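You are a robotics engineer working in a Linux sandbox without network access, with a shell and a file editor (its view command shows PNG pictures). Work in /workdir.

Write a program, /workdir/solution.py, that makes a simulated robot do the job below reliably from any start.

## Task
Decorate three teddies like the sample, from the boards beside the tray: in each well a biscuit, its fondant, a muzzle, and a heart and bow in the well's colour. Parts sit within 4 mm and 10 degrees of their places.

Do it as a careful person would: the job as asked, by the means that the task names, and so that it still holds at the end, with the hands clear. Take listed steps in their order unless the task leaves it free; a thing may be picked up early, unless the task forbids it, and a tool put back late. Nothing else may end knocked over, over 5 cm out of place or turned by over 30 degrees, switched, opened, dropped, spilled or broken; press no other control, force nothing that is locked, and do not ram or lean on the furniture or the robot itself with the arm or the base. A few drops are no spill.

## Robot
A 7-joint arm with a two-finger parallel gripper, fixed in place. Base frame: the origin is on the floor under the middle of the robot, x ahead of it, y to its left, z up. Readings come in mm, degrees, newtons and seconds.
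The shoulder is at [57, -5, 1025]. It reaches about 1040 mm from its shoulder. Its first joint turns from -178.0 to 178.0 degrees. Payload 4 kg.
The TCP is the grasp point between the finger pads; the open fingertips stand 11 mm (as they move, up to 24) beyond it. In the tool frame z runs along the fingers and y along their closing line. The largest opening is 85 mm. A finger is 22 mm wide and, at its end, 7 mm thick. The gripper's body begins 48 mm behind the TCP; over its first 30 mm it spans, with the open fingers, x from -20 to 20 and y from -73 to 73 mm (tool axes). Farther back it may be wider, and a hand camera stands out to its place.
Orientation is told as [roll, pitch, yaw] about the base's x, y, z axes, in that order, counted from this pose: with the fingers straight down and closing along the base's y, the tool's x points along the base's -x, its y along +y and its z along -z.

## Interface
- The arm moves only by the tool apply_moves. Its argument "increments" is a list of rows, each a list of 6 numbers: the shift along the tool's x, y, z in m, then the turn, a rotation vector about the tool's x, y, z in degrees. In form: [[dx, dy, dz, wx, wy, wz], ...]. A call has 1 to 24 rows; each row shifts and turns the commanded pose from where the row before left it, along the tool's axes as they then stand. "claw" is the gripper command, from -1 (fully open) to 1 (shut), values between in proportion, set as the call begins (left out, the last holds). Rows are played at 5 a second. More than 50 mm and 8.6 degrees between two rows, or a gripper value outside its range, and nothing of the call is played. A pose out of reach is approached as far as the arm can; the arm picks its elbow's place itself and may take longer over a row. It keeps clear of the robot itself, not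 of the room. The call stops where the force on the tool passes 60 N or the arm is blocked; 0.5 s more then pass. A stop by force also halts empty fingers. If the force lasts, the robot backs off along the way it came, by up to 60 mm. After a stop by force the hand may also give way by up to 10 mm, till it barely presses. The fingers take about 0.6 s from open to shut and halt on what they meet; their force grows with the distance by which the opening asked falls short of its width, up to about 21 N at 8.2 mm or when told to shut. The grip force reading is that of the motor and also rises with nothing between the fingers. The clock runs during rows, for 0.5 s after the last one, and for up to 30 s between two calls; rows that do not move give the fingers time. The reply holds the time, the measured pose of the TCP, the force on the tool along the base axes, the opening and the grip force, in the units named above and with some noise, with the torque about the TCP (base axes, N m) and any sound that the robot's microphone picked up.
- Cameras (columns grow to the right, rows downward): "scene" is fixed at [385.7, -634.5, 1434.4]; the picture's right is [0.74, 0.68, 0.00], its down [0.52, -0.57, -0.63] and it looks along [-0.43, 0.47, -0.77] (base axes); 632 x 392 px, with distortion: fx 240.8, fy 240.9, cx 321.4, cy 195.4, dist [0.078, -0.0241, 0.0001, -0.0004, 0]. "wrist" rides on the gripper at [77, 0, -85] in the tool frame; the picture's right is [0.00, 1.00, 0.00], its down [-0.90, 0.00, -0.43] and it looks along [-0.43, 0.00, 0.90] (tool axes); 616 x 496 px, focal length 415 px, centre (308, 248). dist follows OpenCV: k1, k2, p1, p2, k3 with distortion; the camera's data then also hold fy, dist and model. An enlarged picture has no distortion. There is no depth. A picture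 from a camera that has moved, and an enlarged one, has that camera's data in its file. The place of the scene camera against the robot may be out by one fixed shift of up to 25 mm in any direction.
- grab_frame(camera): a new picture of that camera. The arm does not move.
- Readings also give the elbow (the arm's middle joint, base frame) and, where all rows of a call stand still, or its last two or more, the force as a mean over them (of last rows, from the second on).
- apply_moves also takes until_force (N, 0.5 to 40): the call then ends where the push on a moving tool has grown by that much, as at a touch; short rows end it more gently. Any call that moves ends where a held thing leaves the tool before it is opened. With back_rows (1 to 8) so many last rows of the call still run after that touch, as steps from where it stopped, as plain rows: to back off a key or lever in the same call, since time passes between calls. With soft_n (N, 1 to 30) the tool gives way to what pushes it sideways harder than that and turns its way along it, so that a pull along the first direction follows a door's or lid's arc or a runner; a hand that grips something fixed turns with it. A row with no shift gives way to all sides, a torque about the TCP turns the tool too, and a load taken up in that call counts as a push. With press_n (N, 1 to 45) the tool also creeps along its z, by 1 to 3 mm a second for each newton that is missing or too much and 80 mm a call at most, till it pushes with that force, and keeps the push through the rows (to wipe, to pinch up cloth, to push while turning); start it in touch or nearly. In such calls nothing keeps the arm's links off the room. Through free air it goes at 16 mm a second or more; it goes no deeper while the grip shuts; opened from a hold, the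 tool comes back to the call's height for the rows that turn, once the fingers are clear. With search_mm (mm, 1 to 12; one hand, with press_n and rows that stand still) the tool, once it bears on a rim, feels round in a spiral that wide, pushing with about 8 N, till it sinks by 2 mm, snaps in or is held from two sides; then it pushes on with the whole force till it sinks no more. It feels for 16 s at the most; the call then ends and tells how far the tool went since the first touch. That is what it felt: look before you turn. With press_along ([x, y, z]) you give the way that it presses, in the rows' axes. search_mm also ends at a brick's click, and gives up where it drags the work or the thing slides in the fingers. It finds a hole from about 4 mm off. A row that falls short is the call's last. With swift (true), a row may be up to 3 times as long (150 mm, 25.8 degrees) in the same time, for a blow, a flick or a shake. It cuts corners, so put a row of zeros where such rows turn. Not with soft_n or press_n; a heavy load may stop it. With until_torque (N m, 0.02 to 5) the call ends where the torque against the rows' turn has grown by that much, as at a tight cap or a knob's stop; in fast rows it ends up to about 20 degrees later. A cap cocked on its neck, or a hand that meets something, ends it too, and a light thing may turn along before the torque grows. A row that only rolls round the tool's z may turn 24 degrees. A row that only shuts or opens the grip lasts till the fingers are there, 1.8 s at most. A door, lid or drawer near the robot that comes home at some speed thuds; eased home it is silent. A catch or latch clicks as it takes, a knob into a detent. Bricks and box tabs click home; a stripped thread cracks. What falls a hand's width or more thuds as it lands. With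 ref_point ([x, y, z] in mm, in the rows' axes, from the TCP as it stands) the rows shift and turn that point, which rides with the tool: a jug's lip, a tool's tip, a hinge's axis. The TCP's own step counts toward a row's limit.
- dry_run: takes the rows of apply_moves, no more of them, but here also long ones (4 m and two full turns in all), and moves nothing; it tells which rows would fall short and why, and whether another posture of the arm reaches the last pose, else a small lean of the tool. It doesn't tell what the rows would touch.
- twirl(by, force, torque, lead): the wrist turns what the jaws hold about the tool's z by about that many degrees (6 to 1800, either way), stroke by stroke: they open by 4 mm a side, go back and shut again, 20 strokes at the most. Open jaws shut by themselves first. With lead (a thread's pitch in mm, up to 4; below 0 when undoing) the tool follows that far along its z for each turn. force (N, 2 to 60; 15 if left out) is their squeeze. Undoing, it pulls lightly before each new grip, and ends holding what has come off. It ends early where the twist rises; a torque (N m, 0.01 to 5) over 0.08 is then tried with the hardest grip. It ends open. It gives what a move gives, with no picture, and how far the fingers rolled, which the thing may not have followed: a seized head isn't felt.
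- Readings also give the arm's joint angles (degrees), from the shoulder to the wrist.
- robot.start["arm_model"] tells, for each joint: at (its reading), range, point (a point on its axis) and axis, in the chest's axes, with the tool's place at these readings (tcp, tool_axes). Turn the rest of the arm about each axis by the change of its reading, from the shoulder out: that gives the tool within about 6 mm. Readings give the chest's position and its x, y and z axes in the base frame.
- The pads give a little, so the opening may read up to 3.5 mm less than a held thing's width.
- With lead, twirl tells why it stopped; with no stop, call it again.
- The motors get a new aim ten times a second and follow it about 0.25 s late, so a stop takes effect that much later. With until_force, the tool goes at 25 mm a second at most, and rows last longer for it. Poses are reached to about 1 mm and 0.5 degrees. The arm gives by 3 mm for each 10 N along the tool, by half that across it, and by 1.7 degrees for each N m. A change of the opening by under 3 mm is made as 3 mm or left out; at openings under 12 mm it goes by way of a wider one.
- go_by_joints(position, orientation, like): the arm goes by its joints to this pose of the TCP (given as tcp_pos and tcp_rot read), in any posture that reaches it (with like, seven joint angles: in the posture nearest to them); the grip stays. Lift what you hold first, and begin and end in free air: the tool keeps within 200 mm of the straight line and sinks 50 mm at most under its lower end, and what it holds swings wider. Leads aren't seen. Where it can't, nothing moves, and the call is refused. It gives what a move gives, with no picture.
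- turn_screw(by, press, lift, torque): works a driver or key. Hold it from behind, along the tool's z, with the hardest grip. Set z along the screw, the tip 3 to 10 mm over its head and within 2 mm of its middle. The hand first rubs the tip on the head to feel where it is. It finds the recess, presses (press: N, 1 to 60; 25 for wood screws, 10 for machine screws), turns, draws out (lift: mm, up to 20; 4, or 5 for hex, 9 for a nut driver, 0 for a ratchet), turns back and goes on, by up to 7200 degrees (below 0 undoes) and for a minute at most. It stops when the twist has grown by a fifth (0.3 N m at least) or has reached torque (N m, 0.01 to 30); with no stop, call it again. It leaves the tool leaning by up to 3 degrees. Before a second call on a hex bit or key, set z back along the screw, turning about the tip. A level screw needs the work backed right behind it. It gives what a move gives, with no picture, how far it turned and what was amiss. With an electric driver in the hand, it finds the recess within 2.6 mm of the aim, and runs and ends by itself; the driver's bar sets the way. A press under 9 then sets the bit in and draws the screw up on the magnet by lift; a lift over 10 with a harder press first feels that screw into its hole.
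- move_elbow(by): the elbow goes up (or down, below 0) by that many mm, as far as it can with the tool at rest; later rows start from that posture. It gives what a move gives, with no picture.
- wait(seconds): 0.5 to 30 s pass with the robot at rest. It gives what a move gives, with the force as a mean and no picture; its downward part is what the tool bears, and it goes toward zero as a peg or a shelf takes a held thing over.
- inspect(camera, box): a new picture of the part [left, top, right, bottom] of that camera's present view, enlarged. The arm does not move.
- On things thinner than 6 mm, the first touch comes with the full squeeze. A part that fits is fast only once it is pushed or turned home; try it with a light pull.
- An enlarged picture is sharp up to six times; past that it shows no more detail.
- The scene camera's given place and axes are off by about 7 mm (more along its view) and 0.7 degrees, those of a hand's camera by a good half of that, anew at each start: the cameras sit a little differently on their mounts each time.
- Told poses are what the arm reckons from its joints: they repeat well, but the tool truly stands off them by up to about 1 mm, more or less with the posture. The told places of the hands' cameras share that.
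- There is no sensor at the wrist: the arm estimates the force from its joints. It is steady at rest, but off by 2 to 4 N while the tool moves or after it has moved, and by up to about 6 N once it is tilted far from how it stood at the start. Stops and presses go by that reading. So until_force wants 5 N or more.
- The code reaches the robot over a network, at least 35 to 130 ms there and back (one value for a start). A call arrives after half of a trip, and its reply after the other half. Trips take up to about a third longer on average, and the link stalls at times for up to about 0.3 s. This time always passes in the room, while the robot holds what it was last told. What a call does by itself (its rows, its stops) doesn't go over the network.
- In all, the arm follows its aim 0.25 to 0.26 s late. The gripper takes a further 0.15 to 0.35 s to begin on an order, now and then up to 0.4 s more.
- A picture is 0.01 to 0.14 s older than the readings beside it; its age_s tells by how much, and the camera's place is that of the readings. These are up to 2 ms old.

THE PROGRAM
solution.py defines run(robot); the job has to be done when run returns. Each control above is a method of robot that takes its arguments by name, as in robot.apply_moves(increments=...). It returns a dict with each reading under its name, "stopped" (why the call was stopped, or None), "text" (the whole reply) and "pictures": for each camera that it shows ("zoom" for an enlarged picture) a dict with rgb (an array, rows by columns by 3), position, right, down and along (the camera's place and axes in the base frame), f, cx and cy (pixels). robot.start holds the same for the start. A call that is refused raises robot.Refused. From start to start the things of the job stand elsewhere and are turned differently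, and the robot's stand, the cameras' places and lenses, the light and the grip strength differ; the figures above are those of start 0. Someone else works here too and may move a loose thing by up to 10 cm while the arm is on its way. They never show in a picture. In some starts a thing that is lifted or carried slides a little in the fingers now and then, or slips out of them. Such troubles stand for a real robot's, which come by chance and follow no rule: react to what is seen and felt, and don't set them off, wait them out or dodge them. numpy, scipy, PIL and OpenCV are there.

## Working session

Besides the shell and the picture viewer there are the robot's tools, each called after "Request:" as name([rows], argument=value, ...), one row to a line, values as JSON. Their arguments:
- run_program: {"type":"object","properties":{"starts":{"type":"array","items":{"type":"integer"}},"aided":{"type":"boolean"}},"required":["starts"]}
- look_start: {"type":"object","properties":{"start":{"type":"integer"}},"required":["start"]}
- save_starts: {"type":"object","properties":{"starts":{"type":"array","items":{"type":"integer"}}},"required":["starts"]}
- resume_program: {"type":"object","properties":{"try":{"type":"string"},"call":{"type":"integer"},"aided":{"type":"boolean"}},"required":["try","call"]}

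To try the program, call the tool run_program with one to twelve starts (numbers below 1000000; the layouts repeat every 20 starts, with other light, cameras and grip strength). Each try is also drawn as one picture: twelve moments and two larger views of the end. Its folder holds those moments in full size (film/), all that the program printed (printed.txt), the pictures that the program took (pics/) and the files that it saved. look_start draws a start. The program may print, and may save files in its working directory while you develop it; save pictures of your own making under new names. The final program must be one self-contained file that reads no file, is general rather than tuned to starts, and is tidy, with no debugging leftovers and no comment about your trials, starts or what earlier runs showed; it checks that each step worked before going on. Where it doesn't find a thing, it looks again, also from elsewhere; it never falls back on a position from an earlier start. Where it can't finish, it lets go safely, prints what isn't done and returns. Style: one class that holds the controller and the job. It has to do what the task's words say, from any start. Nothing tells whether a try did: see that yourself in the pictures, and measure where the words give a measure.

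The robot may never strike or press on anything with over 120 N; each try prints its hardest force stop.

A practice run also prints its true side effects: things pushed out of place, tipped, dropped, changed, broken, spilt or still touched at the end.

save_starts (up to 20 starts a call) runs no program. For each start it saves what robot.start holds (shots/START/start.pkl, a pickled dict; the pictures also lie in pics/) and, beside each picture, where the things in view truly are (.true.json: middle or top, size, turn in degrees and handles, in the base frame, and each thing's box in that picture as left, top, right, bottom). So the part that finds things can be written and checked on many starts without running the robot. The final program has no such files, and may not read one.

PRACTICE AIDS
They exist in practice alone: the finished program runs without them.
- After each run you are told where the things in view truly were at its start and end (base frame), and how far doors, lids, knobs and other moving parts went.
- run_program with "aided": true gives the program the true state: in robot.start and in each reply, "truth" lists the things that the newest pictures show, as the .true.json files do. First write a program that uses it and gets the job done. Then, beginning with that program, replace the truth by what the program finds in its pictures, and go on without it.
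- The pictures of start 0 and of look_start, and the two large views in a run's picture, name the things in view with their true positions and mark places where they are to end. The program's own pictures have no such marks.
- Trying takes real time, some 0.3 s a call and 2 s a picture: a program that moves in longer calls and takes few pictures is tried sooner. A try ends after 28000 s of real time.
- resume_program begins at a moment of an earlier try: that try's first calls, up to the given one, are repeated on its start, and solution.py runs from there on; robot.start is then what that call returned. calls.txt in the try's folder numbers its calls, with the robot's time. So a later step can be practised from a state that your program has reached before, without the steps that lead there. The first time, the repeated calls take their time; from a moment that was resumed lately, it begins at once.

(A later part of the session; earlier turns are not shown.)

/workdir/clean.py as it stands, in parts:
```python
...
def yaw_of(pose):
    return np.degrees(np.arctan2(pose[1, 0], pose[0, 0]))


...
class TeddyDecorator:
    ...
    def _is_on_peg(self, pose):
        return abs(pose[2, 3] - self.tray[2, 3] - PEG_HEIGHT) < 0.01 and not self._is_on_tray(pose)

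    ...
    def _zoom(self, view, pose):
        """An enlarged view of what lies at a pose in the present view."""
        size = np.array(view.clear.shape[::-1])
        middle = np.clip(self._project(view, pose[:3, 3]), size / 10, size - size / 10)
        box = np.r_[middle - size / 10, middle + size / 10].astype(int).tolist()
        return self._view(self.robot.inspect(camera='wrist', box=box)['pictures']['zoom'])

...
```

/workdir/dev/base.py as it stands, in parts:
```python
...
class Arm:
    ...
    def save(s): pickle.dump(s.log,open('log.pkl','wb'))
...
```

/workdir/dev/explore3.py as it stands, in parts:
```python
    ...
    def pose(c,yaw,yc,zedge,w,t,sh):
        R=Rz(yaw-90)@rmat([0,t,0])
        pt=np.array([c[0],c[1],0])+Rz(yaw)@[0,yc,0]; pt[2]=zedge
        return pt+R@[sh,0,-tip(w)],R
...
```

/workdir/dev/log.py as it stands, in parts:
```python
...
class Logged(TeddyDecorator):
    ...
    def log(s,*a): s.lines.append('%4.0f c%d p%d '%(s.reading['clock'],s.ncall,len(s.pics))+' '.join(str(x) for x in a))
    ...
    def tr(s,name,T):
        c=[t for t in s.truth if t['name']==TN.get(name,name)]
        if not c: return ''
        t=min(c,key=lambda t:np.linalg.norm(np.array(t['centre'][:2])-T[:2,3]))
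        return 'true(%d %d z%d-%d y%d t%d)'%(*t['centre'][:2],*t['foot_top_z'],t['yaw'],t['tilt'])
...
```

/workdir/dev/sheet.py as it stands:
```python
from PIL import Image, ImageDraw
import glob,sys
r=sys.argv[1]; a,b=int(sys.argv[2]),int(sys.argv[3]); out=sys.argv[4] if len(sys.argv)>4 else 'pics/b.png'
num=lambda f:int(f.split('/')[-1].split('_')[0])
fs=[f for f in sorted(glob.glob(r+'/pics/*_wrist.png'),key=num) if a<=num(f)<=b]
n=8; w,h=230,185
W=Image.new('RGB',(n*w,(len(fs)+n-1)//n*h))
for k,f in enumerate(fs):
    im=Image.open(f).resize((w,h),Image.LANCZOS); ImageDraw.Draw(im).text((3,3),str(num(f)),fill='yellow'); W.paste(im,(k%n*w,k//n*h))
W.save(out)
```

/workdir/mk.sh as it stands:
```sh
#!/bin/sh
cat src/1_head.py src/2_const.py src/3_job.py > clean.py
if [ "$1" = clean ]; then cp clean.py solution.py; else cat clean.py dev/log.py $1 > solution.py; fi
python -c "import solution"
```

Request:
run_program(starts=[320,321,322,323,324,325,326,327,328,329])

```text
start 320: the program ran to its end; ended at 515 s after 379 calls; force stops 0; side effects: none; picture: runs/049_start320/film.png
truly, at the start (base frame, mm): teddy tray middle [463.0, 505.0, 754.0], turned -38.0 degrees; bare teddy biscuit middle [195.0, 785.0, 765.0], turned -45.0 degrees; fondant teddy cover middle [612.0, 364.0, 764.0], turned -43.0 degrees; sugar muzzle middle [184.0, 658.0, 764.0], turned -45.0 degrees; tummy heart middle [661.0, 208.0, 764.0], turned -43.0 degrees; sugar bow middle [553.0, 267.0, 765.0], turned -43.0 degrees; bare teddy biscuit middle [253.0, 727.0, 765.0], turned -45.0 degrees; fondant teddy cover middle [673.0, 309.0, 764.0], turned -43.0 degrees; sugar muzzle middle [216.0, 627.0, 764.0], turned -45.0 degrees; tummy heart middle [544.0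, 316.0, 764.0], turned -43.0 degrees; sugar bow middle [612.0, 213.0, 765.0], turned -43.0 degrees; bare teddy biscuit middle [311.0, 669.0, 765.0], turned -45.0 degrees; fondant teddy cover middle [733.0, 253.0, 764.0], turned -43.0 degrees; sugar muzzle middle [248.0, 595.0, 764.0], turned -45.0 degrees; tummy heart middle [602.0, 262.0, 764.0], turned -43.0 degrees; sugar bow middle [671.0, 159.0, 764.0], turned -43.0 degrees
truly, at the end (base frame, mm): teddy tray middle [463.0, 505.0, 754.0], turned -38.0 degrees; bare teddy biscuit middle [398.0, 562.0, 758.0], turned -38.0 degrees; fondant teddy cover middle [397.0, 562.0, 763.0], turned -38.0 degrees; sugar muzzle middle [401.0, 566.0, 767.0], turned -38.0 degrees; tummy heart middle [387.0, 549.0, 767.0], turned -40.0 degrees; sugar bow middle [411.0, 579.0, 767.0], turned -38.0 degrees; bare teddy biscuit middle [466.0, 508.0, 758.0], turned -36.0 degrees; fondant teddy cover middle [465.0, 509.0, 763.0], turned -37.0 degrees; sugar muzzle middle [470.0, 514.0, 767.0], turned -38.0 degrees; tummy heart middle [456.0, 496.0, 767.0], turned -39.0 degrees; sugar bow middle [480.0, 527.0, 767.0], turned -37.0 degrees; bare teddy biscuit middle [533.0, 456.0, 758.0], turned -39.0 degrees; fondant teddy cover middle [533.0, 456.0, 763.0], turned -39.0 degrees; sugar muzzle middle [538.0, 461.0, 767.0], turned -38.0 degrees; tummy heart middle [524.0, 444.0, 767.0], turned -41.0 degrees; sugar bow middle [548.0, 473.0, 767.0], turned -38.0 degrees
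All three teddies are decorated.

start 321: the program ran to its end; ended at 535 s after 381 calls; force stops 0; side effects: none; picture: runs/049_start321/film.png
truly, at the start (base frame, mm): teddy tray middle [463.0, 442.0, 754.0], turned -53.0 degrees; bare teddy biscuit middle [180.0, 729.0, 765.0], turned -49.0 degrees; fondant teddy cover middle [613.0, 294.0, 764.0], turned -45.0 degrees; sugar muzzle middle [161.0, 604.0, 764.0], turned -49.0 degrees; sugar bow middle [549.0, 199.0, 765.0], turned -45.0 degrees; bare teddy biscuit middle [234.0, 668.0, 765.0], turned -49.0 degrees; fondant teddy cover middle [671.0, 235.0, 764.0], turned -45.0 degrees; sugar muzzle middle [190.0, 570.0, 764.0], turned -49.0 degrees; tummy heart middle [542.0, 249.0, 764.0], turned -45.0 degrees; bare teddy biscuit middle [288.0, 606.0, 765.0], turned -49.0 degrees; fondant teddy cover middle [729.0, 177.0, 764.0], turned -45.0 degrees; sugar muzzle middle [220.0, 536.0, 764.0], turned -49.0 degrees; sample teddy middle [110.0, 665.0, 763.0], turned -49.0 degrees; biscuit board middle [195.0, 633.0, 756.0], turned -49.0 degrees
truly, at the end (base frame, mm): teddy tray middle [463.0, 442.0, 754.0], turned -53.0 degrees; bare teddy biscuit middle [414.0, 514.0, 758.0], turned -53.0 degrees; fondant teddy cover middle [415.0, 513.0, 763.0], turned -53.0 degrees; sugar muzzle middle [420.0, 517.0, 767.0], turned -53.0 degrees; tummy heart middle [402.0, 503.0, 767.0], turned -54.0 degrees; sugar bow middle [433.0, 526.0, 767.0], turned -52.0 degrees; bare teddy biscuit middle [467.0, 445.0, 758.0], turned -53.0 degrees; fondant teddy cover middle [468.0, 446.0, 763.0], turned -53.0 degrees; sugar muzzle middle [472.0, 449.0, 767.0], turned -53.0 degrees; tummy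 heart middle [455.0, 436.0, 767.0], turned -55.0 degrees; sugar bow middle [485.0, 459.0, 767.0], turned -52.0 degrees; bare teddy biscuit middle [519.0, 376.0, 758.0], turned -53.0 degrees; fondant teddy cover middle [519.0, 377.0, 763.0], turned -53.0 degrees; sugar muzzle middle [524.0, 380.0, 767.0], turned -53.0 degrees; tummy heart middle [506.0, 366.0, 767.0], turned -54.0 degrees; sugar bow middle [537.0, 391.0, 767.0], turned -52.0 degrees
truly, parts that move: pink gift box lid turns from 0 (shut) to 125 (open) degrees: -0 at the start, -0 to -0 on the way, -0 at the end; kitchen scale tare button slides from 0 (shut) to 2 (open) mm: -0 at the start, -0 to -0 on the way, -0 at the end
All three teddies are decorated.

start 322: the program ran to its end; ended at 583 s after 405 calls; force stops 0; side effects: none; picture: runs/049_start322/film.png
truly, at the start (base frame, mm): teddy tray middle [465.0, 310.0, 754.0], turned -55.0 degrees; bare teddy biscuit middle [203.0, 612.0, 765.0], turned -39.0 degrees; fondant teddy cover middle [654.0, 192.0, 764.0], turned -47.0 degrees; sugar muzzle middle [205.0, 485.0, 764.0], turned -39.0 degrees; tummy heart middle [692.0, 33.0, 764.0], turned -47.0 degrees; sugar bow middle [588.0, 99.0, 765.0], turned -47.0 degrees; bare teddy biscuit middle [266.0, 560.0, 765.0], turned -39.0 degrees; fondant teddy cover middle [711.0, 133.0, 764.0], turned -47.0 degrees; sugar muzzle middle [240.0, 456.0, 764.0], turned -39.0 degrees; tummy heart middle [582.0, 149.0, 764.0], turned -47.0 degrees; sugar bow middle [643.0, 41.0, 765.0], turned -47.0 degrees; bare teddy biscuit middle [330.0, 508.0, 765.0], turned -39.0 degrees; fondant teddy cover middle [767.0, 73.0, 764.0], turned -47.0 degrees; sugar muzzle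 middle [275.0, 428.0, 764.0], turned -39.0 degrees; tummy heart middle [637.0, 91.0, 764.0], turned -47.0 degrees; sugar bow middle [698.0, -17.0, 764.0], turned -47.0 degrees
truly, at the end (base frame, mm): teddy tray middle [511.0, 355.0, 754.0], turned -55.0 degrees; bare teddy biscuit middle [465.0, 428.0, 758.0], turned -55.0 degrees; fondant teddy cover middle [465.0, 429.0, 763.0], turned -55.0 degrees; sugar muzzle middle [470.0, 432.0, 767.0], turned -55.0 degrees; tummy heart middle [452.0, 419.0, 767.0], turned -56.0 degrees; sugar bow middle [484.0, 441.0, 767.0], turned -54.0 degrees; bare teddy biscuit middle [514.0, 357.0, 758.0], turned -55.0 degrees; fondant teddy cover middle [514.0, 357.0, 763.0], turned -55.0 degrees; sugar muzzle middle [519.0, 360.0, 767.0], turned -55.0 degrees; tummy heart middle [501.0, 348.0, 767.0], turned -56.0 degrees; sugar bow middle [533.0, 370.0, 767.0], turned -54.0 degrees; bare teddy biscuit middle [562.0, 286.0, 758.0], turned -56.0 degrees; fondant teddy cover middle [562.0, 286.0, 763.0], turned -54.0 degrees; sugar muzzle middle [568.0, 290.0, 767.0], turned -73.0 degrees; tummy heart middle [550.0, 277.0, 767.0], turned -56.0 degrees; sugar bow middle [581.0, 299.0, 767.0], turned -54.0 degrees
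truly, parts that move: kitchen scale tare button slides from 0 (shut) to 2 (open) mm: -0 at the start, -0 to -0 on the way, -0 at the end; pink gift box lid turns from 0 (shut) to 125 (open) degrees: -0 at the start, -0 to -0 on the way, -0 at the end
All three teddies are decorated.

start 323: the program ran to its end; ended at 499 s after 377 calls; force stops 0; side effects: none; picture: runs/049_start323/film.png
truly, at the start (base frame, mm): teddy tray middle [389.0, 408.0, 754.0], turned -47.0 degrees; bare teddy biscuit middle [144.0, 705.0, 765.0], turned -52.0 degrees; fondant teddy cover middle [553.0, 265.0, 764.0], turned -39.0 degrees; sugar muzzle middle [119.0, 581.0, 764.0], turned -52.0 degrees; tummy heart middle [611.0, 112.0, 764.0], turned -39.0 degrees; sugar bow middle [499.0, 165.0, 765.0], turned -39.0 degrees; bare teddy biscuit middle [195.0, 641.0, 765.0], turned -52.0 degrees; fondant teddy cover middle [617.0, 213.0, 764.0], turned -39.0 degrees; sugar muzzle middle [147.0, 545.0, 764.0], turned -52.0 degrees; tummy heart middle [487.0, 213.0, 764.0], turned -39.0 degrees; sugar bow middle [561.0, 114.0, 765.0], turned -39.0 degrees; bare teddy biscuit middle [246.0, 577.0, 765.0], turned -52.0 degrees; fondant teddy cover middle [680.0, 161.0, 764.0], turned -39.0 degrees; sugar muzzle middle [175.0, 510.0, 764.0], turned -52.0 degrees; tummy heart middle [549.0, 163.0, 764.0], turned -39.0 degrees; sugar bow middle [623.0, 63.0, 764.0], turned -39.0 degrees
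truly, at the end (base frame, mm): teddy tray middle [389.0, 408.0, 754.0], turned -47.0 degrees; bare teddy biscuit middle [334.0, 474.0, 758.0], turned -47.0 degrees; fondant teddy cover middle [334.0, 473.0, 763.0], turned -47.0 degrees; sugar muzzle middle [339.0, 477.0, 767.0], turned -47.0 degrees; tummy heart middle [322.0, 462.0, 767.0], turned -50.0 degrees; sugar bow middle [350.0, 488.0, 767.0], turned -47.0 degrees; bare teddy biscuit middle [392.0, 411.0, 758.0], turned -46.0 degrees; fondant teddy cover middle [392.0, 411.0, 763.0], turned -46.0 degrees; sugar muzzle middle [397.0, 416.0, 767.0], turned -47.0 degrees; tummy heart middle [381.0, 400.0, 767.0], turned -49.0 degrees; sugar bow middle [409.0, 426.0, 767.0], turned -46.0 degrees; bare teddy biscuit middle [451.0, 348.0, 758.0], turned -47.0 degrees; fondant teddy cover middle [451.0, 348.0, 763.0], turned -47.0 degrees; sugar muzzle middle [455.0, 352.0, 767.0], turned -47.0 degrees; tummy heart middle [440.0, 337.0, 767.0], turned -49.0 degrees; sugar bow middle [468.0, 363.0, 767.0], turned -47.0 degrees
truly, parts that move: kitchen scale tare button slides from 0 (shut) to 2 (open) mm: -0 at the start, -0 to -0 on the way, -0 at the end; pink gift box lid turns from 0 (shut) to 125 (open) degrees: -0 at the start, -0 to -0 on the way, -0 at the end
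All three teddies are decorated.

start 324: the program ran to its end; ended at 525 s after 393 calls; force stops 0; side effects: none; picture: runs/049_start324/film.png
truly, at the start (base frame, mm): teddy tray middle [407.0, 411.0, 754.0], turned -35.0 degrees; bare teddy biscuit middle [148.0, 677.0, 765.0], turned -42.0 degrees; fondant teddy cover middle [594.0, 261.0, 764.0], turned -45.0 degrees; sugar muzzle middle [143.0, 550.0, 764.0], turned -42.0 degrees; tummy heart middle [637.0, 102.0, 764.0], turned -45.0 degrees; sugar bow middle [531.0, 166.0, 765.0], turned -45.0 degrees; bare teddy biscuit middle [209.0, 622.0, 765.0], turned -42.0 degrees; fondant teddy cover middle [652.0, 203.0, 764.0], turned -45.0 degrees; sugar muzzle middle [176.0, 520.0, 764.0], turned -42.0 degrees; tummy heart middle [524.0, 215.0, 764.0], turned -45.0 degrees; sugar bow middle [587.0, 109.0, 765.0], turned -45.0 degrees; bare teddy biscuit middle [269.0, 566.0, 765.0], turned -42.0 degrees; fondant teddy cover middle [710.0, 145.0, 764.0], turned -45.0 degrees; sugar muzzle middle [210.0, 490.0, 764.0], turned -42.0 degrees; tummy heart middle [580.0, 159.0, 764.0], turned -45.0 degrees; sugar bow middle [644.0, 53.0, 764.0], turned -45.0 degrees
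truly, at the end (base frame, mm): teddy tray middle [407.0, 411.0, 754.0], turned -35.0 degrees; bare teddy biscuit middle [340.0, 464.0, 758.0], turned -36.0 degrees; fondant teddy cover middle [339.0, 465.0, 763.0], turned -36.0 degrees; sugar muzzle middle [343.0, 470.0, 767.0], turned -35.0 degrees; tummy heart middle [330.0, 452.0, 767.0], turned -37.0 degrees; sugar bow middle [353.0, 483.0, 767.0], turned -35.0 degrees; bare teddy biscuit middle [410.0, 412.0, 758.0], turned -35.0 degrees; fondant teddy cover middle [410.0, 413.0, 763.0], turned -36.0 degrees; sugar muzzle middle [414.0, 419.0, 767.0], turned -36.0 degrees; tummy heart middle [401.0, 400.0, 767.0], turned -37.0 degrees; sugar bow middle [424.0, 432.0, 767.0], turned -35.0 degrees; bare teddy biscuit middle [480.0, 365.0, 758.0], turned -36.0 degrees; fondant teddy cover middle [479.0, 365.0, 763.0], turned -36.0 degrees; sugar muzzle middle [483.0, 370.0, 767.0], turned -36.0 degrees; tummy heart middle [471.0, 352.0, 767.0], turned -38.0 degrees; sugar bow middle [493.0, 382.0, 767.0], turned -35.0 degrees
truly, parts that move: kitchen scale tare button slides from 0 (shut) to 2 (open) mm: -0 at the start, -0 to -0 on the way, -0 at the end
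All three teddies are decorated.

start 325: the program ran to its end; ended at 535 s after 401 calls; force stops 0; side effects: none; picture: runs/049_start325/film.png
truly, at the start (base frame, mm): teddy tray middle [536.0, 328.0, 754.0], turned -48.0 degrees; bare teddy biscuit middle [299.0, 609.0, 765.0], turned -49.0 degrees; fondant teddy cover middle [700.0, 189.0, 764.0], turned -37.0 degrees; sugar muzzle middle [279.0, 484.0, 764.0], turned -49.0 degrees; tummy heart middle [764.0, 38.0, 764.0], turned -37.0 degrees; bare teddy biscuit middle [353.0, 547.0, 765.0], turned -49.0 degrees; fondant teddy cover middle [766.0, 140.0, 764.0], turned -37.0 degrees; sugar muzzle middle [308.0, 450.0, 764.0], turned -49.0 degrees; tummy heart middle [636.0, 134.0, 764.0], turned -37.0 degrees; bare teddy biscuit middle [406.0, 485.0, 765.0], turned -49.0 degrees; fondant teddy cover middle [831.0, 90.0, 764.0], turned -37.0 degrees; sugar muzzle middle [338.0, 416.0, 764.0], turned -49.0 degrees; tummy heart middle [700.0, 86.0, 764.0], turned -37.0 degrees; biscuit board middle [313.0, 513.0, 756.0], turned -49.0 degrees; sample teddy middle [228.0, 546.0, 763.0], turned -49.0 degrees
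truly, at the end (base frame, mm): teddy tray middle [536.0, 327.0, 754.0], turned -48.0 degrees; bare teddy biscuit middle [481.0, 394.0, 758.0], turned -50.0 degrees; fondant teddy cover middle [482.0, 394.0, 763.0], turned -49.0 degrees; sugar muzzle middle [487.0, 398.0, 767.0], turned -48.0 degrees; tummy heart middle [470.0, 384.0, 767.0], turned -51.0 degrees; sugar bow middle [498.0, 409.0, 767.0], turned -48.0 degrees; bare teddy biscuit middle [539.0, 330.0, 758.0], turned -49.0 degrees; fondant teddy cover middle [538.0, 330.0, 763.0], turned -49.0 degrees; sugar muzzle middle [544.0, 335.0, 767.0], turned -49.0 degrees; tummy heart middle [527.0, 319.0, 767.0], turned -51.0 degrees; sugar bow middle [556.0, 345.0, 767.0], turned -48.0 degrees; bare teddy biscuit middle [597.0, 266.0, 758.0], turned -49.0 degrees; fondant teddy cover middle [596.0, 266.0, 763.0], turned -49.0 degrees; sugar muzzle middle [600.0, 272.0, 767.0], turned -41.0 degrees; tummy heart middle [584.0, 255.0, 767.0], turned -50.0 degrees; sugar bow middle [613.0, 282.0, 767.0], turned -48.0 degrees
truly, parts that move: pink gift box lid turns from 0 (shut) to 125 (open) degrees: -0 at the start, -0 to -0 on the way, -0 at the end; kitchen scale tare button slides from 0 (shut) to 2 (open) mm: -0 at the start, -0 to -0 on the way, -0 at the end
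All three teddies are decorated.

start 326: the program ran to its end; ended at 514 s after 388 calls; force stops 0; side effects: none; picture: runs/049_start326/film.png
truly, at the start (base frame, mm): teddy tray middle [438.0, 437.0, 754.0], turned -48.0 degrees; bare teddy biscuit middle [195.0, 714.0, 765.0], turned -45.0 degrees; fondant teddy cover middle [594.0, 303.0, 764.0], turned -41.0 degrees; sugar muzzle middle [184.0, 588.0, 764.0], turned -45.0 degrees; tummy heart middle [649.0, 149.0, 764.0], turned -41.0 degrees; sugar bow middle [538.0, 204.0, 765.0], turned -41.0 degrees; bare teddy biscuit middle [253.0, 656.0, 765.0], turned -45.0 degrees; fondant teddy cover middle [656.0, 250.0, 764.0], turned -41.0 degrees; sugar muzzle middle [216.0, 556.0, 764.0], turned -45.0 degrees; tummy heart middle [527.0, 253.0, 764.0], turned -41.0 degrees; sugar bow middle [599.0, 152.0, 765.0], turned -41.0 degrees; bare teddy biscuit middle [311.0, 598.0, 765.0], turned -45.0 degrees; fondant teddy cover middle [719.0, 197.0, 764.0], turned -41.0 degrees; sugar muzzle middle [248.0, 524.0, 764.0], turned -45.0 degrees; tummy heart middle [588.0, 201.0, 764.0], turned -41.0 degrees; sugar bow middle [659.0, 100.0, 764.0], turned -41.0 degrees
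truly, at the end (base frame, mm): teddy tray middle [438.0, 437.0, 754.0], turned -48.0 degrees; bare teddy biscuit middle [383.0, 504.0, 758.0], turned -48.0 degrees; fondant teddy cover middle [385.0, 504.0, 763.0], turned -48.0 degrees; sugar muzzle middle [389.0, 509.0, 767.0], turned -48.0 degrees; tummy heart middle [372.0, 494.0, 767.0], turned -49.0 degrees; sugar bow middle [401.0, 519.0, 767.0], turned -48.0 degrees; bare teddy biscuit middle [440.0, 440.0, 758.0], turned -49.0 degrees; fondant teddy cover middle [440.0, 441.0, 763.0], turned -48.0 degrees; sugar muzzle middle [445.0, 445.0, 767.0], turned -62.0 degrees; tummy heart middle [429.0, 429.0, 767.0], turned -50.0 degrees; sugar bow middle [457.0, 454.0, 767.0], turned -48.0 degrees; bare teddy biscuit middle [498.0, 375.0, 758.0], turned -50.0 degrees; fondant teddy cover middle [497.0, 375.0, 763.0], turned -49.0 degrees; sugar muzzle middle [503.0, 379.0, 767.0], turned -49.0 degrees; tummy heart middle [486.0, 365.0, 767.0], turned -50.0 degrees; sugar bow middle [514.0, 390.0, 767.0], turned -49.0 degrees
truly, parts that move: pink gift box lid turns from 0 (shut) to 125 (open) degrees: -0 at the start, -0 to -0 on the way, -0 at the end; kitchen scale tare button slides from 0 (shut) to 2 (open) mm: -0 at the start, -0 to -0 on the way, -0 at the end
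All three teddies are decorated.

start 327: the program ran to its end; ended at 521 s after 384 calls; force stops 0; side effects: none; picture: runs/049_start327/film.png
truly, at the start (base frame, mm): teddy tray middle [525.0, 380.0, 754.0], turned -44.0 degrees; bare teddy biscuit middle [270.0, 639.0, 765.0], turned -49.0 degrees; fondant teddy cover middle [675.0, 213.0, 764.0], turned -39.0 degrees; sugar muzzle middle [251.0, 514.0, 764.0], turned -49.0 degrees; bare teddy biscuit middle [324.0, 577.0, 765.0], turned -49.0 degrees; fondant teddy cover middle [739.0, 162.0, 764.0], turned -39.0 degrees; sugar muzzle middle [280.0, 480.0, 764.0], turned -49.0 degrees; tummy heart middle [610.0, 161.0, 764.0], turned -39.0 degrees; bare teddy biscuit middle [378.0, 515.0, 765.0], turned -49.0 degrees; fondant teddy cover middle [803.0, 111.0, 764.0], turned -39.0 degrees; sugar muzzle middle [310.0, 446.0, 764.0], turned -49.0 degrees; tummy heart middle [673.0, 111.0, 764.0], turned -39.0 degrees; biscuit board middle [285.0, 543.0, 756.0], turned -49.0 degrees; sample teddy middle [200.0, 575.0, 763.0], turned -49.0 degrees; fondant bear middle [380.0, 685.0, 758.0]; fondant bear middle [331.0, 730.0, 758.0]
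truly, at the end (base frame, mm): teddy tray middle [526.0, 380.0, 754.0], turned -44.0 degrees; bare teddy biscuit middle [467.0, 443.0, 758.0], turned -44.0 degrees; fondant teddy cover middle [467.0, 444.0, 763.0], turned -44.0 degrees; sugar muzzle middle [472.0, 448.0, 767.0], turned -44.0 degrees; tummy heart middle [456.0, 432.0, 767.0], turned -44.0 degrees; sugar bow middle [482.0, 459.0, 767.0], turned -44.0 degrees; bare teddy biscuit middle [529.0, 383.0, 758.0], turned -44.0 degrees; fondant teddy cover middle [528.0, 383.0, 763.0], turned -45.0 degrees; sugar muzzle middle [533.0, 388.0, 767.0], turned -45.0 degrees; tummy heart middle [517.0, 372.0, 767.0], turned -45.0 degrees; sugar bow middle [544.0, 399.0, 767.0], turned -45.0 degrees; bare teddy biscuit middle [590.0, 323.0, 758.0], turned -44.0 degrees; fondant teddy cover middle [590.0, 323.0, 763.0], turned -44.0 degrees; sugar muzzle middle [595.0, 328.0, 767.0], turned -44.0 degrees; tummy heart middle [578.0, 312.0, 767.0], turned -44.0 degrees; sugar bow middle [605.0, 339.0, 767.0], turned -44.0 degrees
truly, parts that move: pink gift box lid turns from 0 (shut) to 125 (open) degrees: -0 at the start, -0 to -0 on the way, -0 at the end; kitchen scale tare button slides from 0 (shut) to 2 (open) mm: -0 at the start, -0 to -0 on the way, -0 at the end
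All three teddies are decorated.

start 328: the program ran to its end; ended at 513 s after 383 calls; force stops 0; side effects: none; picture: runs/049_start328/film.png
truly, at the start (base frame, mm): teddy tray middle [552.0, 323.0, 754.0], turned -58.0 degrees; bare teddy biscuit middle [300.0, 614.0, 765.0], turned -51.0 degrees; fondant teddy cover middle [705.0, 179.0, 764.0], turned -38.0 degrees; sugar muzzle middle [277.0, 489.0, 764.0], turned -51.0 degrees; tummy heart middle [768.0, 27.0, 764.0], turned -38.0 degrees; sugar bow middle [654.0, 77.0, 765.0], turned -38.0 degrees; bare teddy biscuit middle [352.0, 550.0, 765.0], turned -51.0 degrees; fondant teddy cover middle [770.0, 129.0, 764.0], turned -38.0 degrees; sugar muzzle middle [306.0, 454.0, 764.0], turned -51.0 degrees; tummy heart middle [641.0, 125.0, 764.0], turned -38.0 degrees; sugar bow middle [718.0, 28.0, 765.0], turned -38.0 degrees; bare teddy biscuit middle [404.0, 487.0, 765.0], turned -51.0 degrees; fondant teddy cover middle [835.0, 79.0, 764.0], turned -38.0 degrees; sugar muzzle middle [335.0, 419.0, 764.0], turned -51.0 degrees; tummy heart middle [704.0, 76.0, 764.0], turned -38.0 degrees; sugar bow middle [781.0, -21.0, 764.0], turned -38.0 degrees
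truly, at the end (base frame, mm): teddy tray middle [553.0, 323.0, 754.0], turned -58.0 degrees; bare teddy biscuit middle [511.0, 399.0, 758.0], turned -59.0 degrees; fondant teddy cover middle [511.0, 399.0, 763.0], turned -59.0 degrees; sugar muzzle middle [516.0, 402.0, 767.0], turned -59.0 degrees; tummy heart middle [498.0, 391.0, 767.0], turned -59.0 degrees; sugar bow middle [531.0, 410.0, 767.0], turned -58.0 degrees; bare teddy biscuit middle [557.0, 326.0, 758.0], turned -58.0 degrees; fondant teddy cover middle [556.0, 325.0, 763.0], turned -59.0 degrees; sugar muzzle middle [561.0, 329.0, 767.0], turned -59.0 degrees; tummy heart middle [543.0, 317.0, 767.0], turned -60.0 degrees; sugar bow middle [576.0, 337.0, 767.0], turned -58.0 degrees; bare teddy biscuit middle [601.0, 253.0, 758.0], turned -58.0 degrees; fondant teddy cover middle [601.0, 253.0, 763.0], turned -59.0 degrees; sugar muzzle middle [606.0, 256.0, 767.0], turned -59.0 degrees; tummy heart middle [586.0, 244.0, 767.0], turned -59.0 degrees; sugar bow middle [620.0, 263.0, 767.0], turned -58.0 degrees
truly, parts that move: pink gift box lid turns from 0 (shut) to 125 (open) degrees: -0 at the start, -0 to -0 on the way, -0 at the end; kitchen scale tare button slides from 0 (shut) to 2 (open) mm: -0 at the start, -0 to -0 on the way, -0 at the end
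All three teddies are decorated.

start 329: the program ran to its end; ended at 487 s after 375 calls; force stops 0; side effects: none; picture: runs/049_start329/film.png
truly, at the start (base frame, mm): teddy tray middle [438.0, 395.0, 754.0], turned -47.0 degrees; bare teddy biscuit middle [176.0, 655.0, 765.0], turned -41.0 degrees; fondant teddy cover middle [620.0, 229.0, 764.0], turned -49.0 degrees; sugar muzzle middle [175.0, 528.0, 764.0], turned -41.0 degrees; tummy heart middle [652.0, 68.0, 764.0], turned -49.0 degrees; bare teddy biscuit middle [238.0, 601.0, 765.0], turned -41.0 degrees; fondant teddy cover middle [674.0, 167.0, 764.0], turned -49.0 degrees; sugar muzzle middle [209.0, 499.0, 764.0], turned -41.0 degrees; sugar bow middle [603.0, 78.0, 765.0], turned -49.0 degrees; bare teddy biscuit middle [300.0, 548.0, 765.0], turned -41.0 degrees; fondant teddy cover middle [728.0, 106.0, 764.0], turned -49.0 degrees; sugar muzzle middle [243.0, 469.0, 764.0], turned -41.0 degrees; tummy heart middle [599.0, 128.0, 764.0], turned -49.0 degrees; sugar bow middle [656.0, 18.0, 764.0], turned -49.0 degrees; sample teddy middle [116.0, 582.0, 763.0], turned -41.0 degrees; biscuit board middle [204.0, 562.0, 756.0], turned -41.0 degrees
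truly, at the end (base frame, mm): teddy tray middle [438.0, 396.0, 754.0], turned -47.0 degrees; bare teddy biscuit middle [382.0, 461.0, 758.0], turned -47.0 degrees; fondant teddy cover middle [382.0, 461.0, 763.0], turned -47.0 degrees; sugar muzzle middle [387.0, 466.0, 767.0], turned -47.0 degrees; tummy heart middle [370.0, 450.0, 767.0], turned -49.0 degrees; sugar bow middle [398.0, 476.0, 767.0], turned -46.0 degrees; bare teddy biscuit middle [441.0, 399.0, 758.0], turned -47.0 degrees; fondant teddy cover middle [441.0, 399.0, 763.0], turned -47.0 degrees; sugar muzzle middle [445.0, 403.0, 767.0], turned -47.0 degrees; tummy heart middle [429.0, 388.0, 767.0], turned -49.0 degrees; sugar bow middle [458.0, 413.0, 767.0], turned -46.0 degrees; bare teddy biscuit middle [500.0, 336.0, 758.0], turned -47.0 degrees; fondant teddy cover middle [500.0, 336.0, 763.0], turned -47.0 degrees; sugar muzzle middle [505.0, 340.0, 767.0], turned -47.0 degrees; tummy heart middle [488.0, 325.0, 767.0], turned -47.0 degrees; sugar bow middle [516.0, 351.0, 767.0], turned -46.0 degrees
truly, parts that move: kitchen scale tare button slides from 0 (shut) to 2 (open) mm: -0 at the start, -0 to -0 on the way, -0 at the end; pink gift box lid turns from 0 (shut) to 125 (open) degrees: -0 at the start, -0 to -0 on the way, -0 at the end
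All three teddies are decorated.
```

```bash
cd /workdir; for r in runs/049_start32*; do echo $r $(ls $r/pics | grep -c 'wrist.png') $(ls $r/pics | grep -c 'zoom.png'); done; python - <<'EOF'
from PIL import Image, ImageDraw
import glob
num=lambda f:int(f.split('/')[-1].split('_')[0])
W=Image.new('RGB',(8*230,3*230))
for r,run in enumerate(('322','325','326')):
    fs=sorted(glob.glob(f'runs/049_start{run}/pics/*_zoom.png'),key=num)[:8]
    print(run,[num(f) for f in fs])
    for k,f in enumerate(fs):
        im=Image.open(f); w,h=im.size; im=im.crop((w//2-170,h//2-170,w//2+170,h//2+170)).resize((230,230),Image.LANCZOS); ImageDraw.Draw(im).text((3,3),f'{run} {num(f)}',fill='yellow'); W.paste(im,(k*230,r*230))
W.save('pics/a.png')
EOF
python dev/sheet.py runs/049_start326 195 300 pics/b326.png; python dev/sheet.py runs/049_start322 195 320 pics/b322.png
```

```text
runs/049_start320 98 18
runs/049_start321 96 18
runs/049_start322 105 18
runs/049_start323 96 18
runs/049_start324 99 18
runs/049_start325 101 19
runs/049_start326 101 19
runs/049_start327 96 18
runs/049_start328 98 18
runs/049_start329 96 18
322 [219, 239, 244, 263, 269, 286, 291, 310]
325 [198, 219, 237, 242, 260, 266, 287, 292]
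326 [189, 207, 212, 231, 248, 253, 273, 278]
```

View /workdir/pics/a.png

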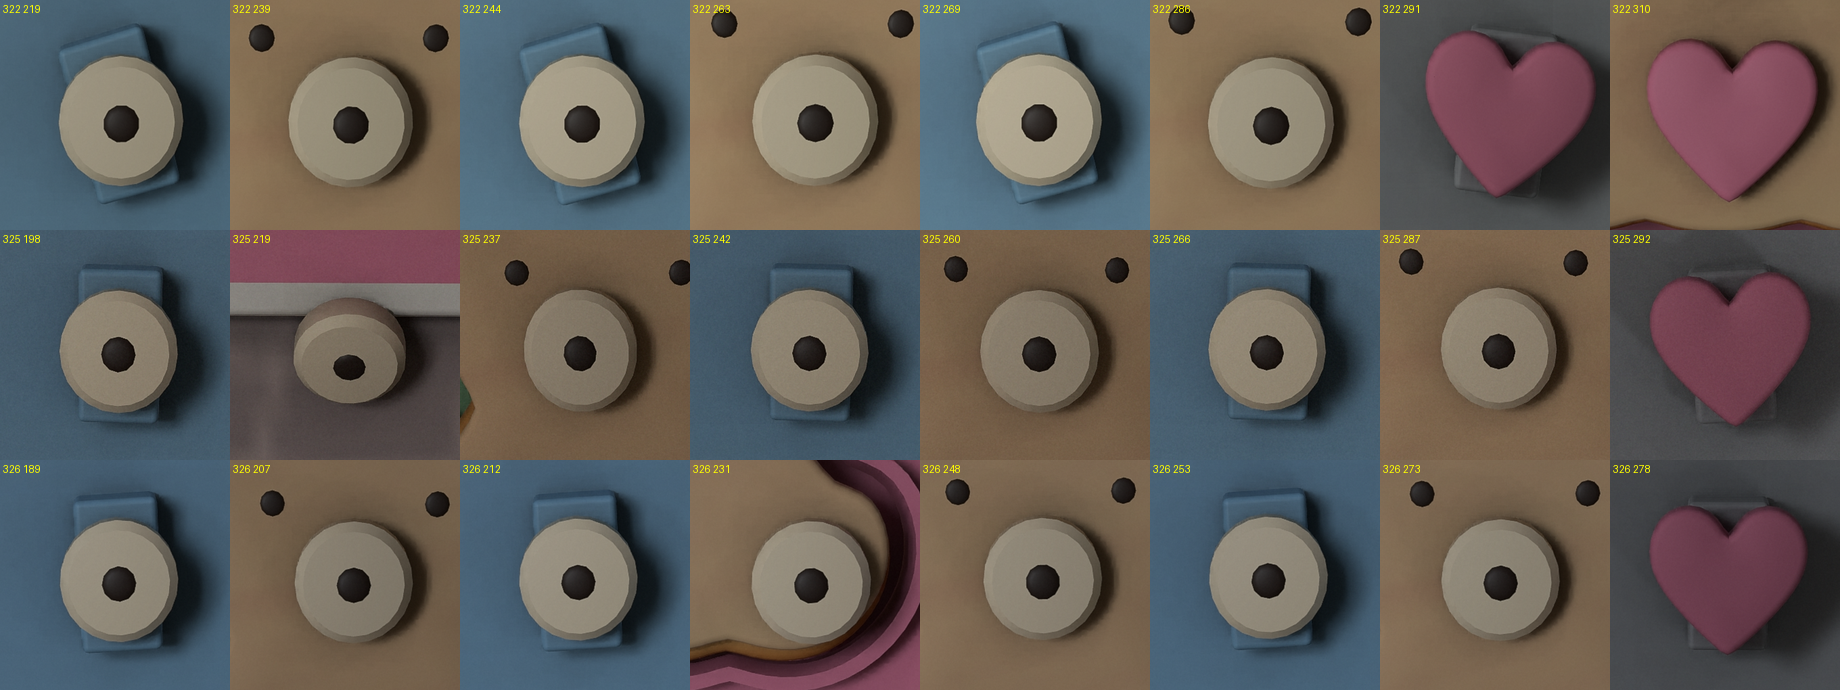

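View /workdir/pics/b326.png

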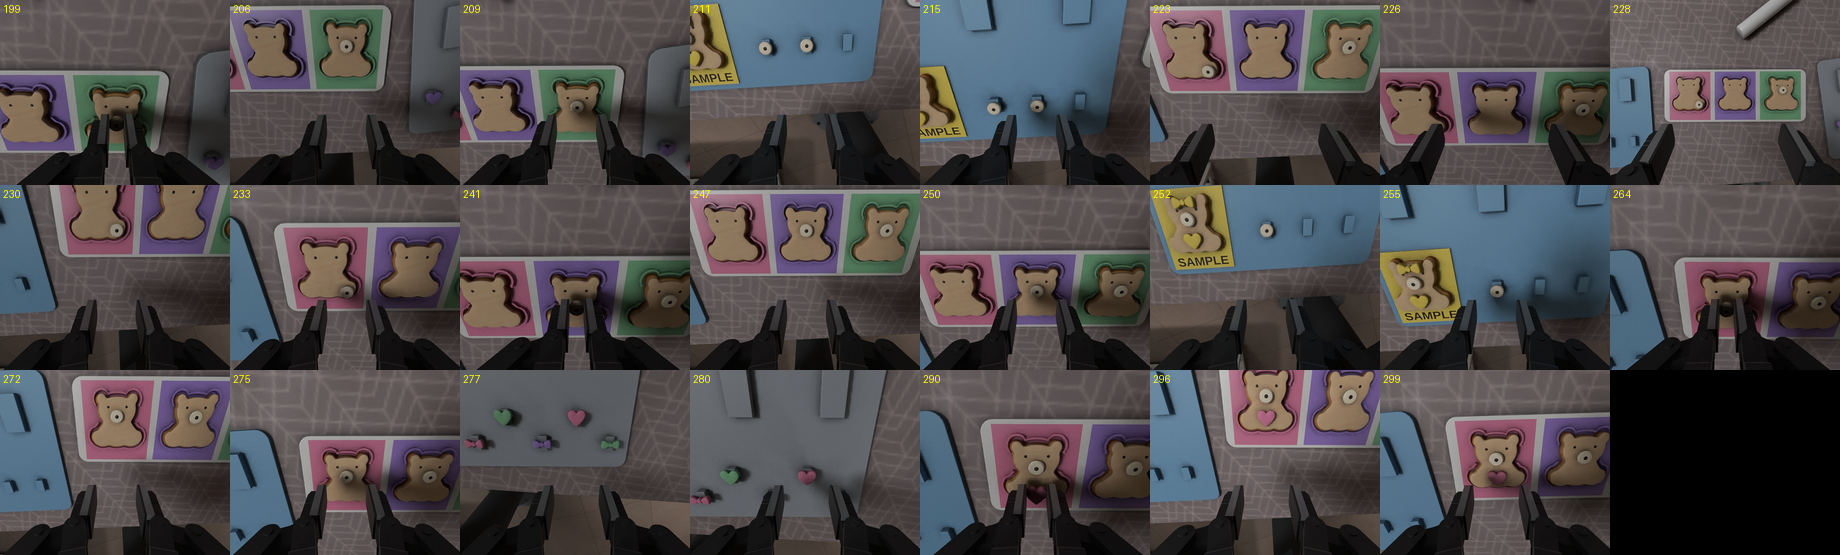

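View /workdir/pics/b322.png

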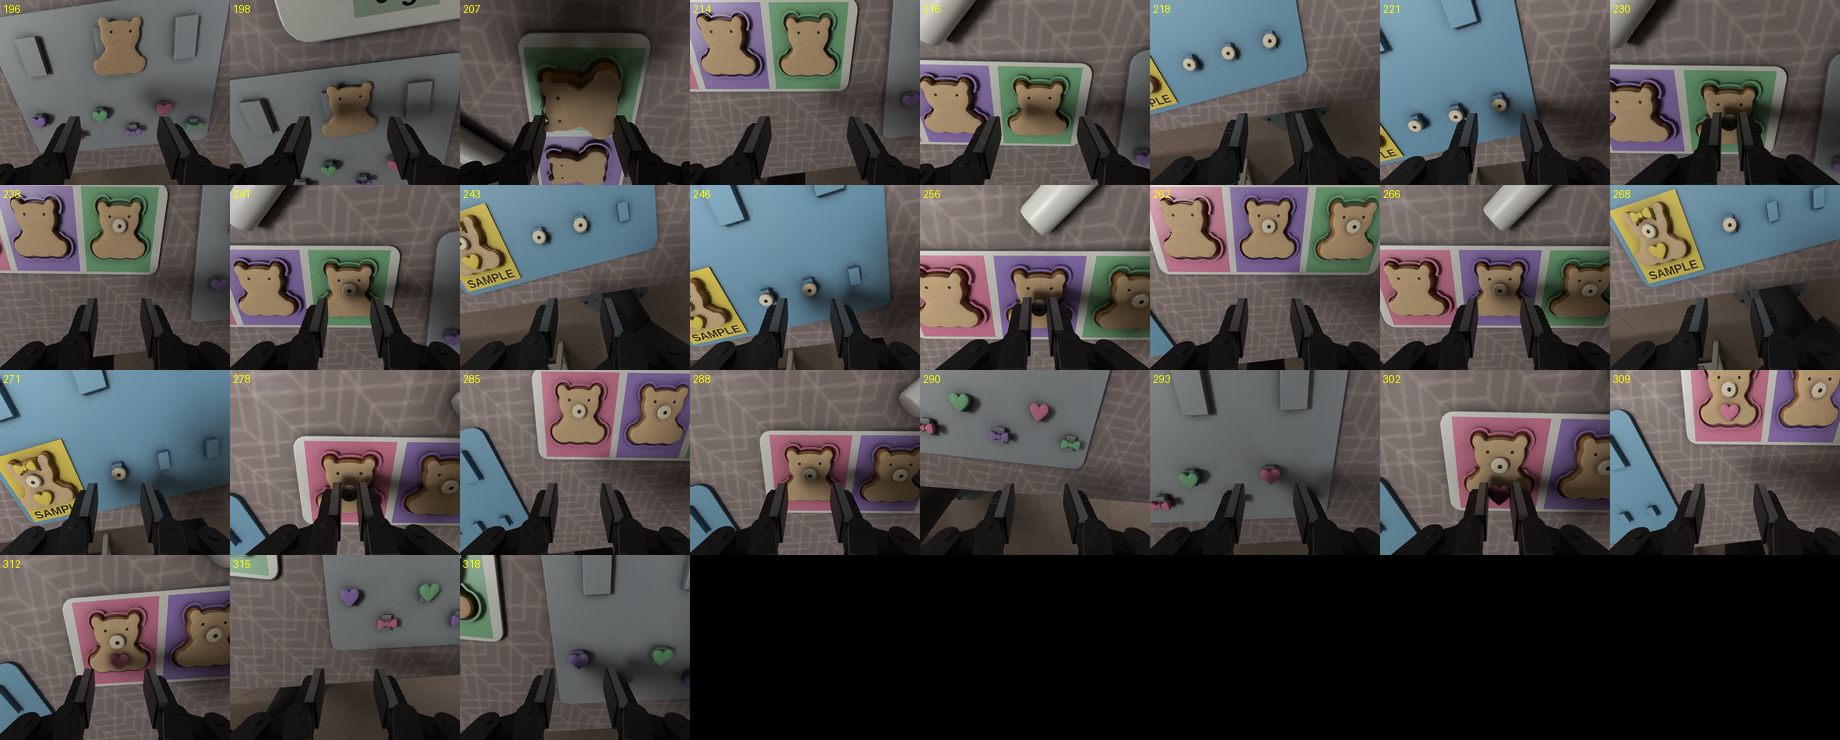

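```bash
cd /workdir && python dev/sheet.py runs/049_start322 20 198 pics/b322.png
```

```text
(no output)
```

View /workdir/pics/b322.png

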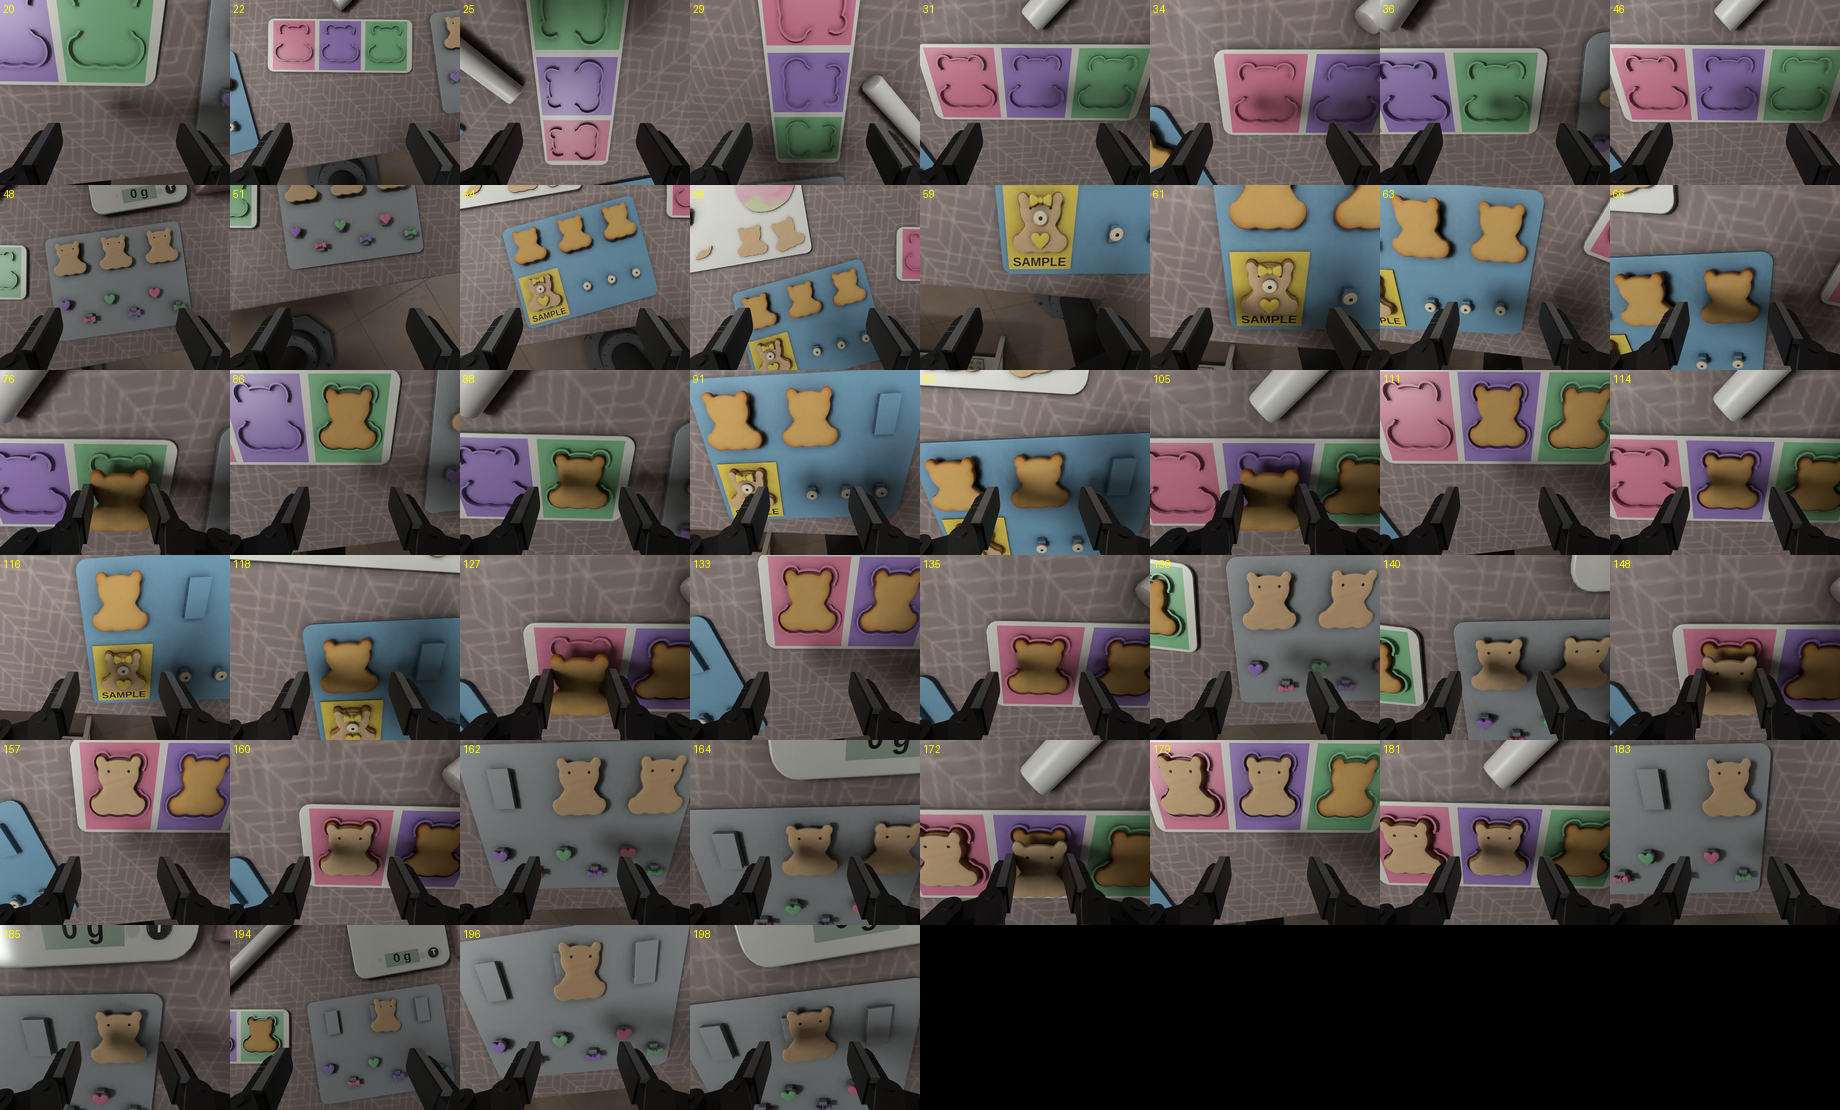

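```bash
cd /workdir && cat > dev/x10.py <<'EOF'
class X(Logged):
    def _fill(s,well,part):
        if part.name in('heart','bow'): return
        super()._fill(well,part)
    def _missing(s): return [m for m in super()._missing() if m[:3] not in('hea','bow')]
    def _nose_turn(s,z,nose):
        r=super()._nose_turn(z,nose); s.log('  nose %.1f -> %.1f'%(r,yaw_of(nose)+r),s.tr('muzzle',nose)); return r
    def _heading(s,pose):
        h=super()._heading(pose); s.log('  heading %.1f'%h,s._is_on_peg(pose),'%.2f'%(pose[2,3]-s.tray[2,3])); return h
    def score(s): pass
Logged=X
EOF
cp clean.py good_049.py; ./mk.sh dev/x10.py
```

```text
(no output)
```

Request:
run_program(starts=[322], aided=true)

```text
start 322: the program ran to its end; ended at 398 s after 275 calls; force stops 0; side effects: none; picture: runs/050_start322/film.png
truly, at the start (base frame, mm): teddy tray middle [465.0, 310.0, 754.0], turned -55.0 degrees; bare teddy biscuit middle [203.0, 612.0, 765.0], turned -39.0 degrees; fondant teddy cover middle [654.0, 192.0, 764.0], turned -47.0 degrees; sugar muzzle middle [205.0, 485.0, 764.0], turned -39.0 degrees; tummy heart middle [692.0, 33.0, 764.0], turned -47.0 degrees; sugar bow middle [588.0, 99.0, 765.0], turned -47.0 degrees; bare teddy biscuit middle [266.0, 560.0, 765.0], turned -39.0 degrees; fondant teddy cover middle [711.0, 133.0, 764.0], turned -47.0 degrees; sugar muzzle middle [240.0, 456.0, 764.0], turned -39.0 degrees; tummy heart middle [582.0, 149.0, 764.0], turned -47.0 degrees; sugar bow middle [643.0, 41.0, 765.0], turned -47.0 degrees; bare teddy biscuit middle [330.0, 508.0, 765.0], turned -39.0 degrees; fondant teddy cover middle [767.0, 73.0, 764.0], turned -47.0 degrees; sugar muzzle middle [275.0, 428.0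, 764.0], turned -39.0 degrees; tummy heart middle [637.0, 91.0, 764.0], turned -47.0 degrees; sugar bow middle [698.0, -17.0, 764.0], turned -47.0 degrees
truly, at the end (base frame, mm): teddy tray middle [465.0, 310.0, 754.0], turned -55.0 degrees; bare teddy biscuit middle [418.0, 382.0, 758.0], turned -55.0 degrees; fondant teddy cover middle [418.0, 382.0, 763.0], turned -55.0 degrees; sugar muzzle middle [424.0, 386.0, 767.0], turned -55.0 degrees; tummy heart middle [692.0, 33.0, 764.0], turned -47.0 degrees; sugar bow middle [588.0, 99.0, 765.0], turned -47.0 degrees; bare teddy biscuit middle [469.0, 312.0, 758.0], turned -55.0 degrees; fondant teddy cover middle [468.0, 312.0, 763.0], turned -56.0 degrees; sugar muzzle middle [473.0, 315.0, 767.0], turned -55.0 degrees; tummy heart middle [582.0, 149.0, 764.0], turned -47.0 degrees; sugar bow middle [643.0, 41.0, 765.0], turned -47.0 degrees; bare teddy biscuit middle [518.0, 242.0, 758.0], turned -55.0 degrees; fondant teddy cover middle [518.0, 243.0, 763.0], turned -54.0 degrees; sugar muzzle middle [523.0, 246.0, 767.0], turned -54.0 degrees; tummy heart middle [637.0, 91.0, 764.0], turned -47.0 degrees; sugar bow middle [698.0, -17.0, 764.0], turned -47.0 degrees
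truly, parts that move: kitchen scale tare button slides from 0 (shut) to 2 (open) mm: -0 at the start, -0 to -0 on the way, -0 at the end
All three teddies are decorated.
cpu 27 pics 71 notes 4 slips 2
```

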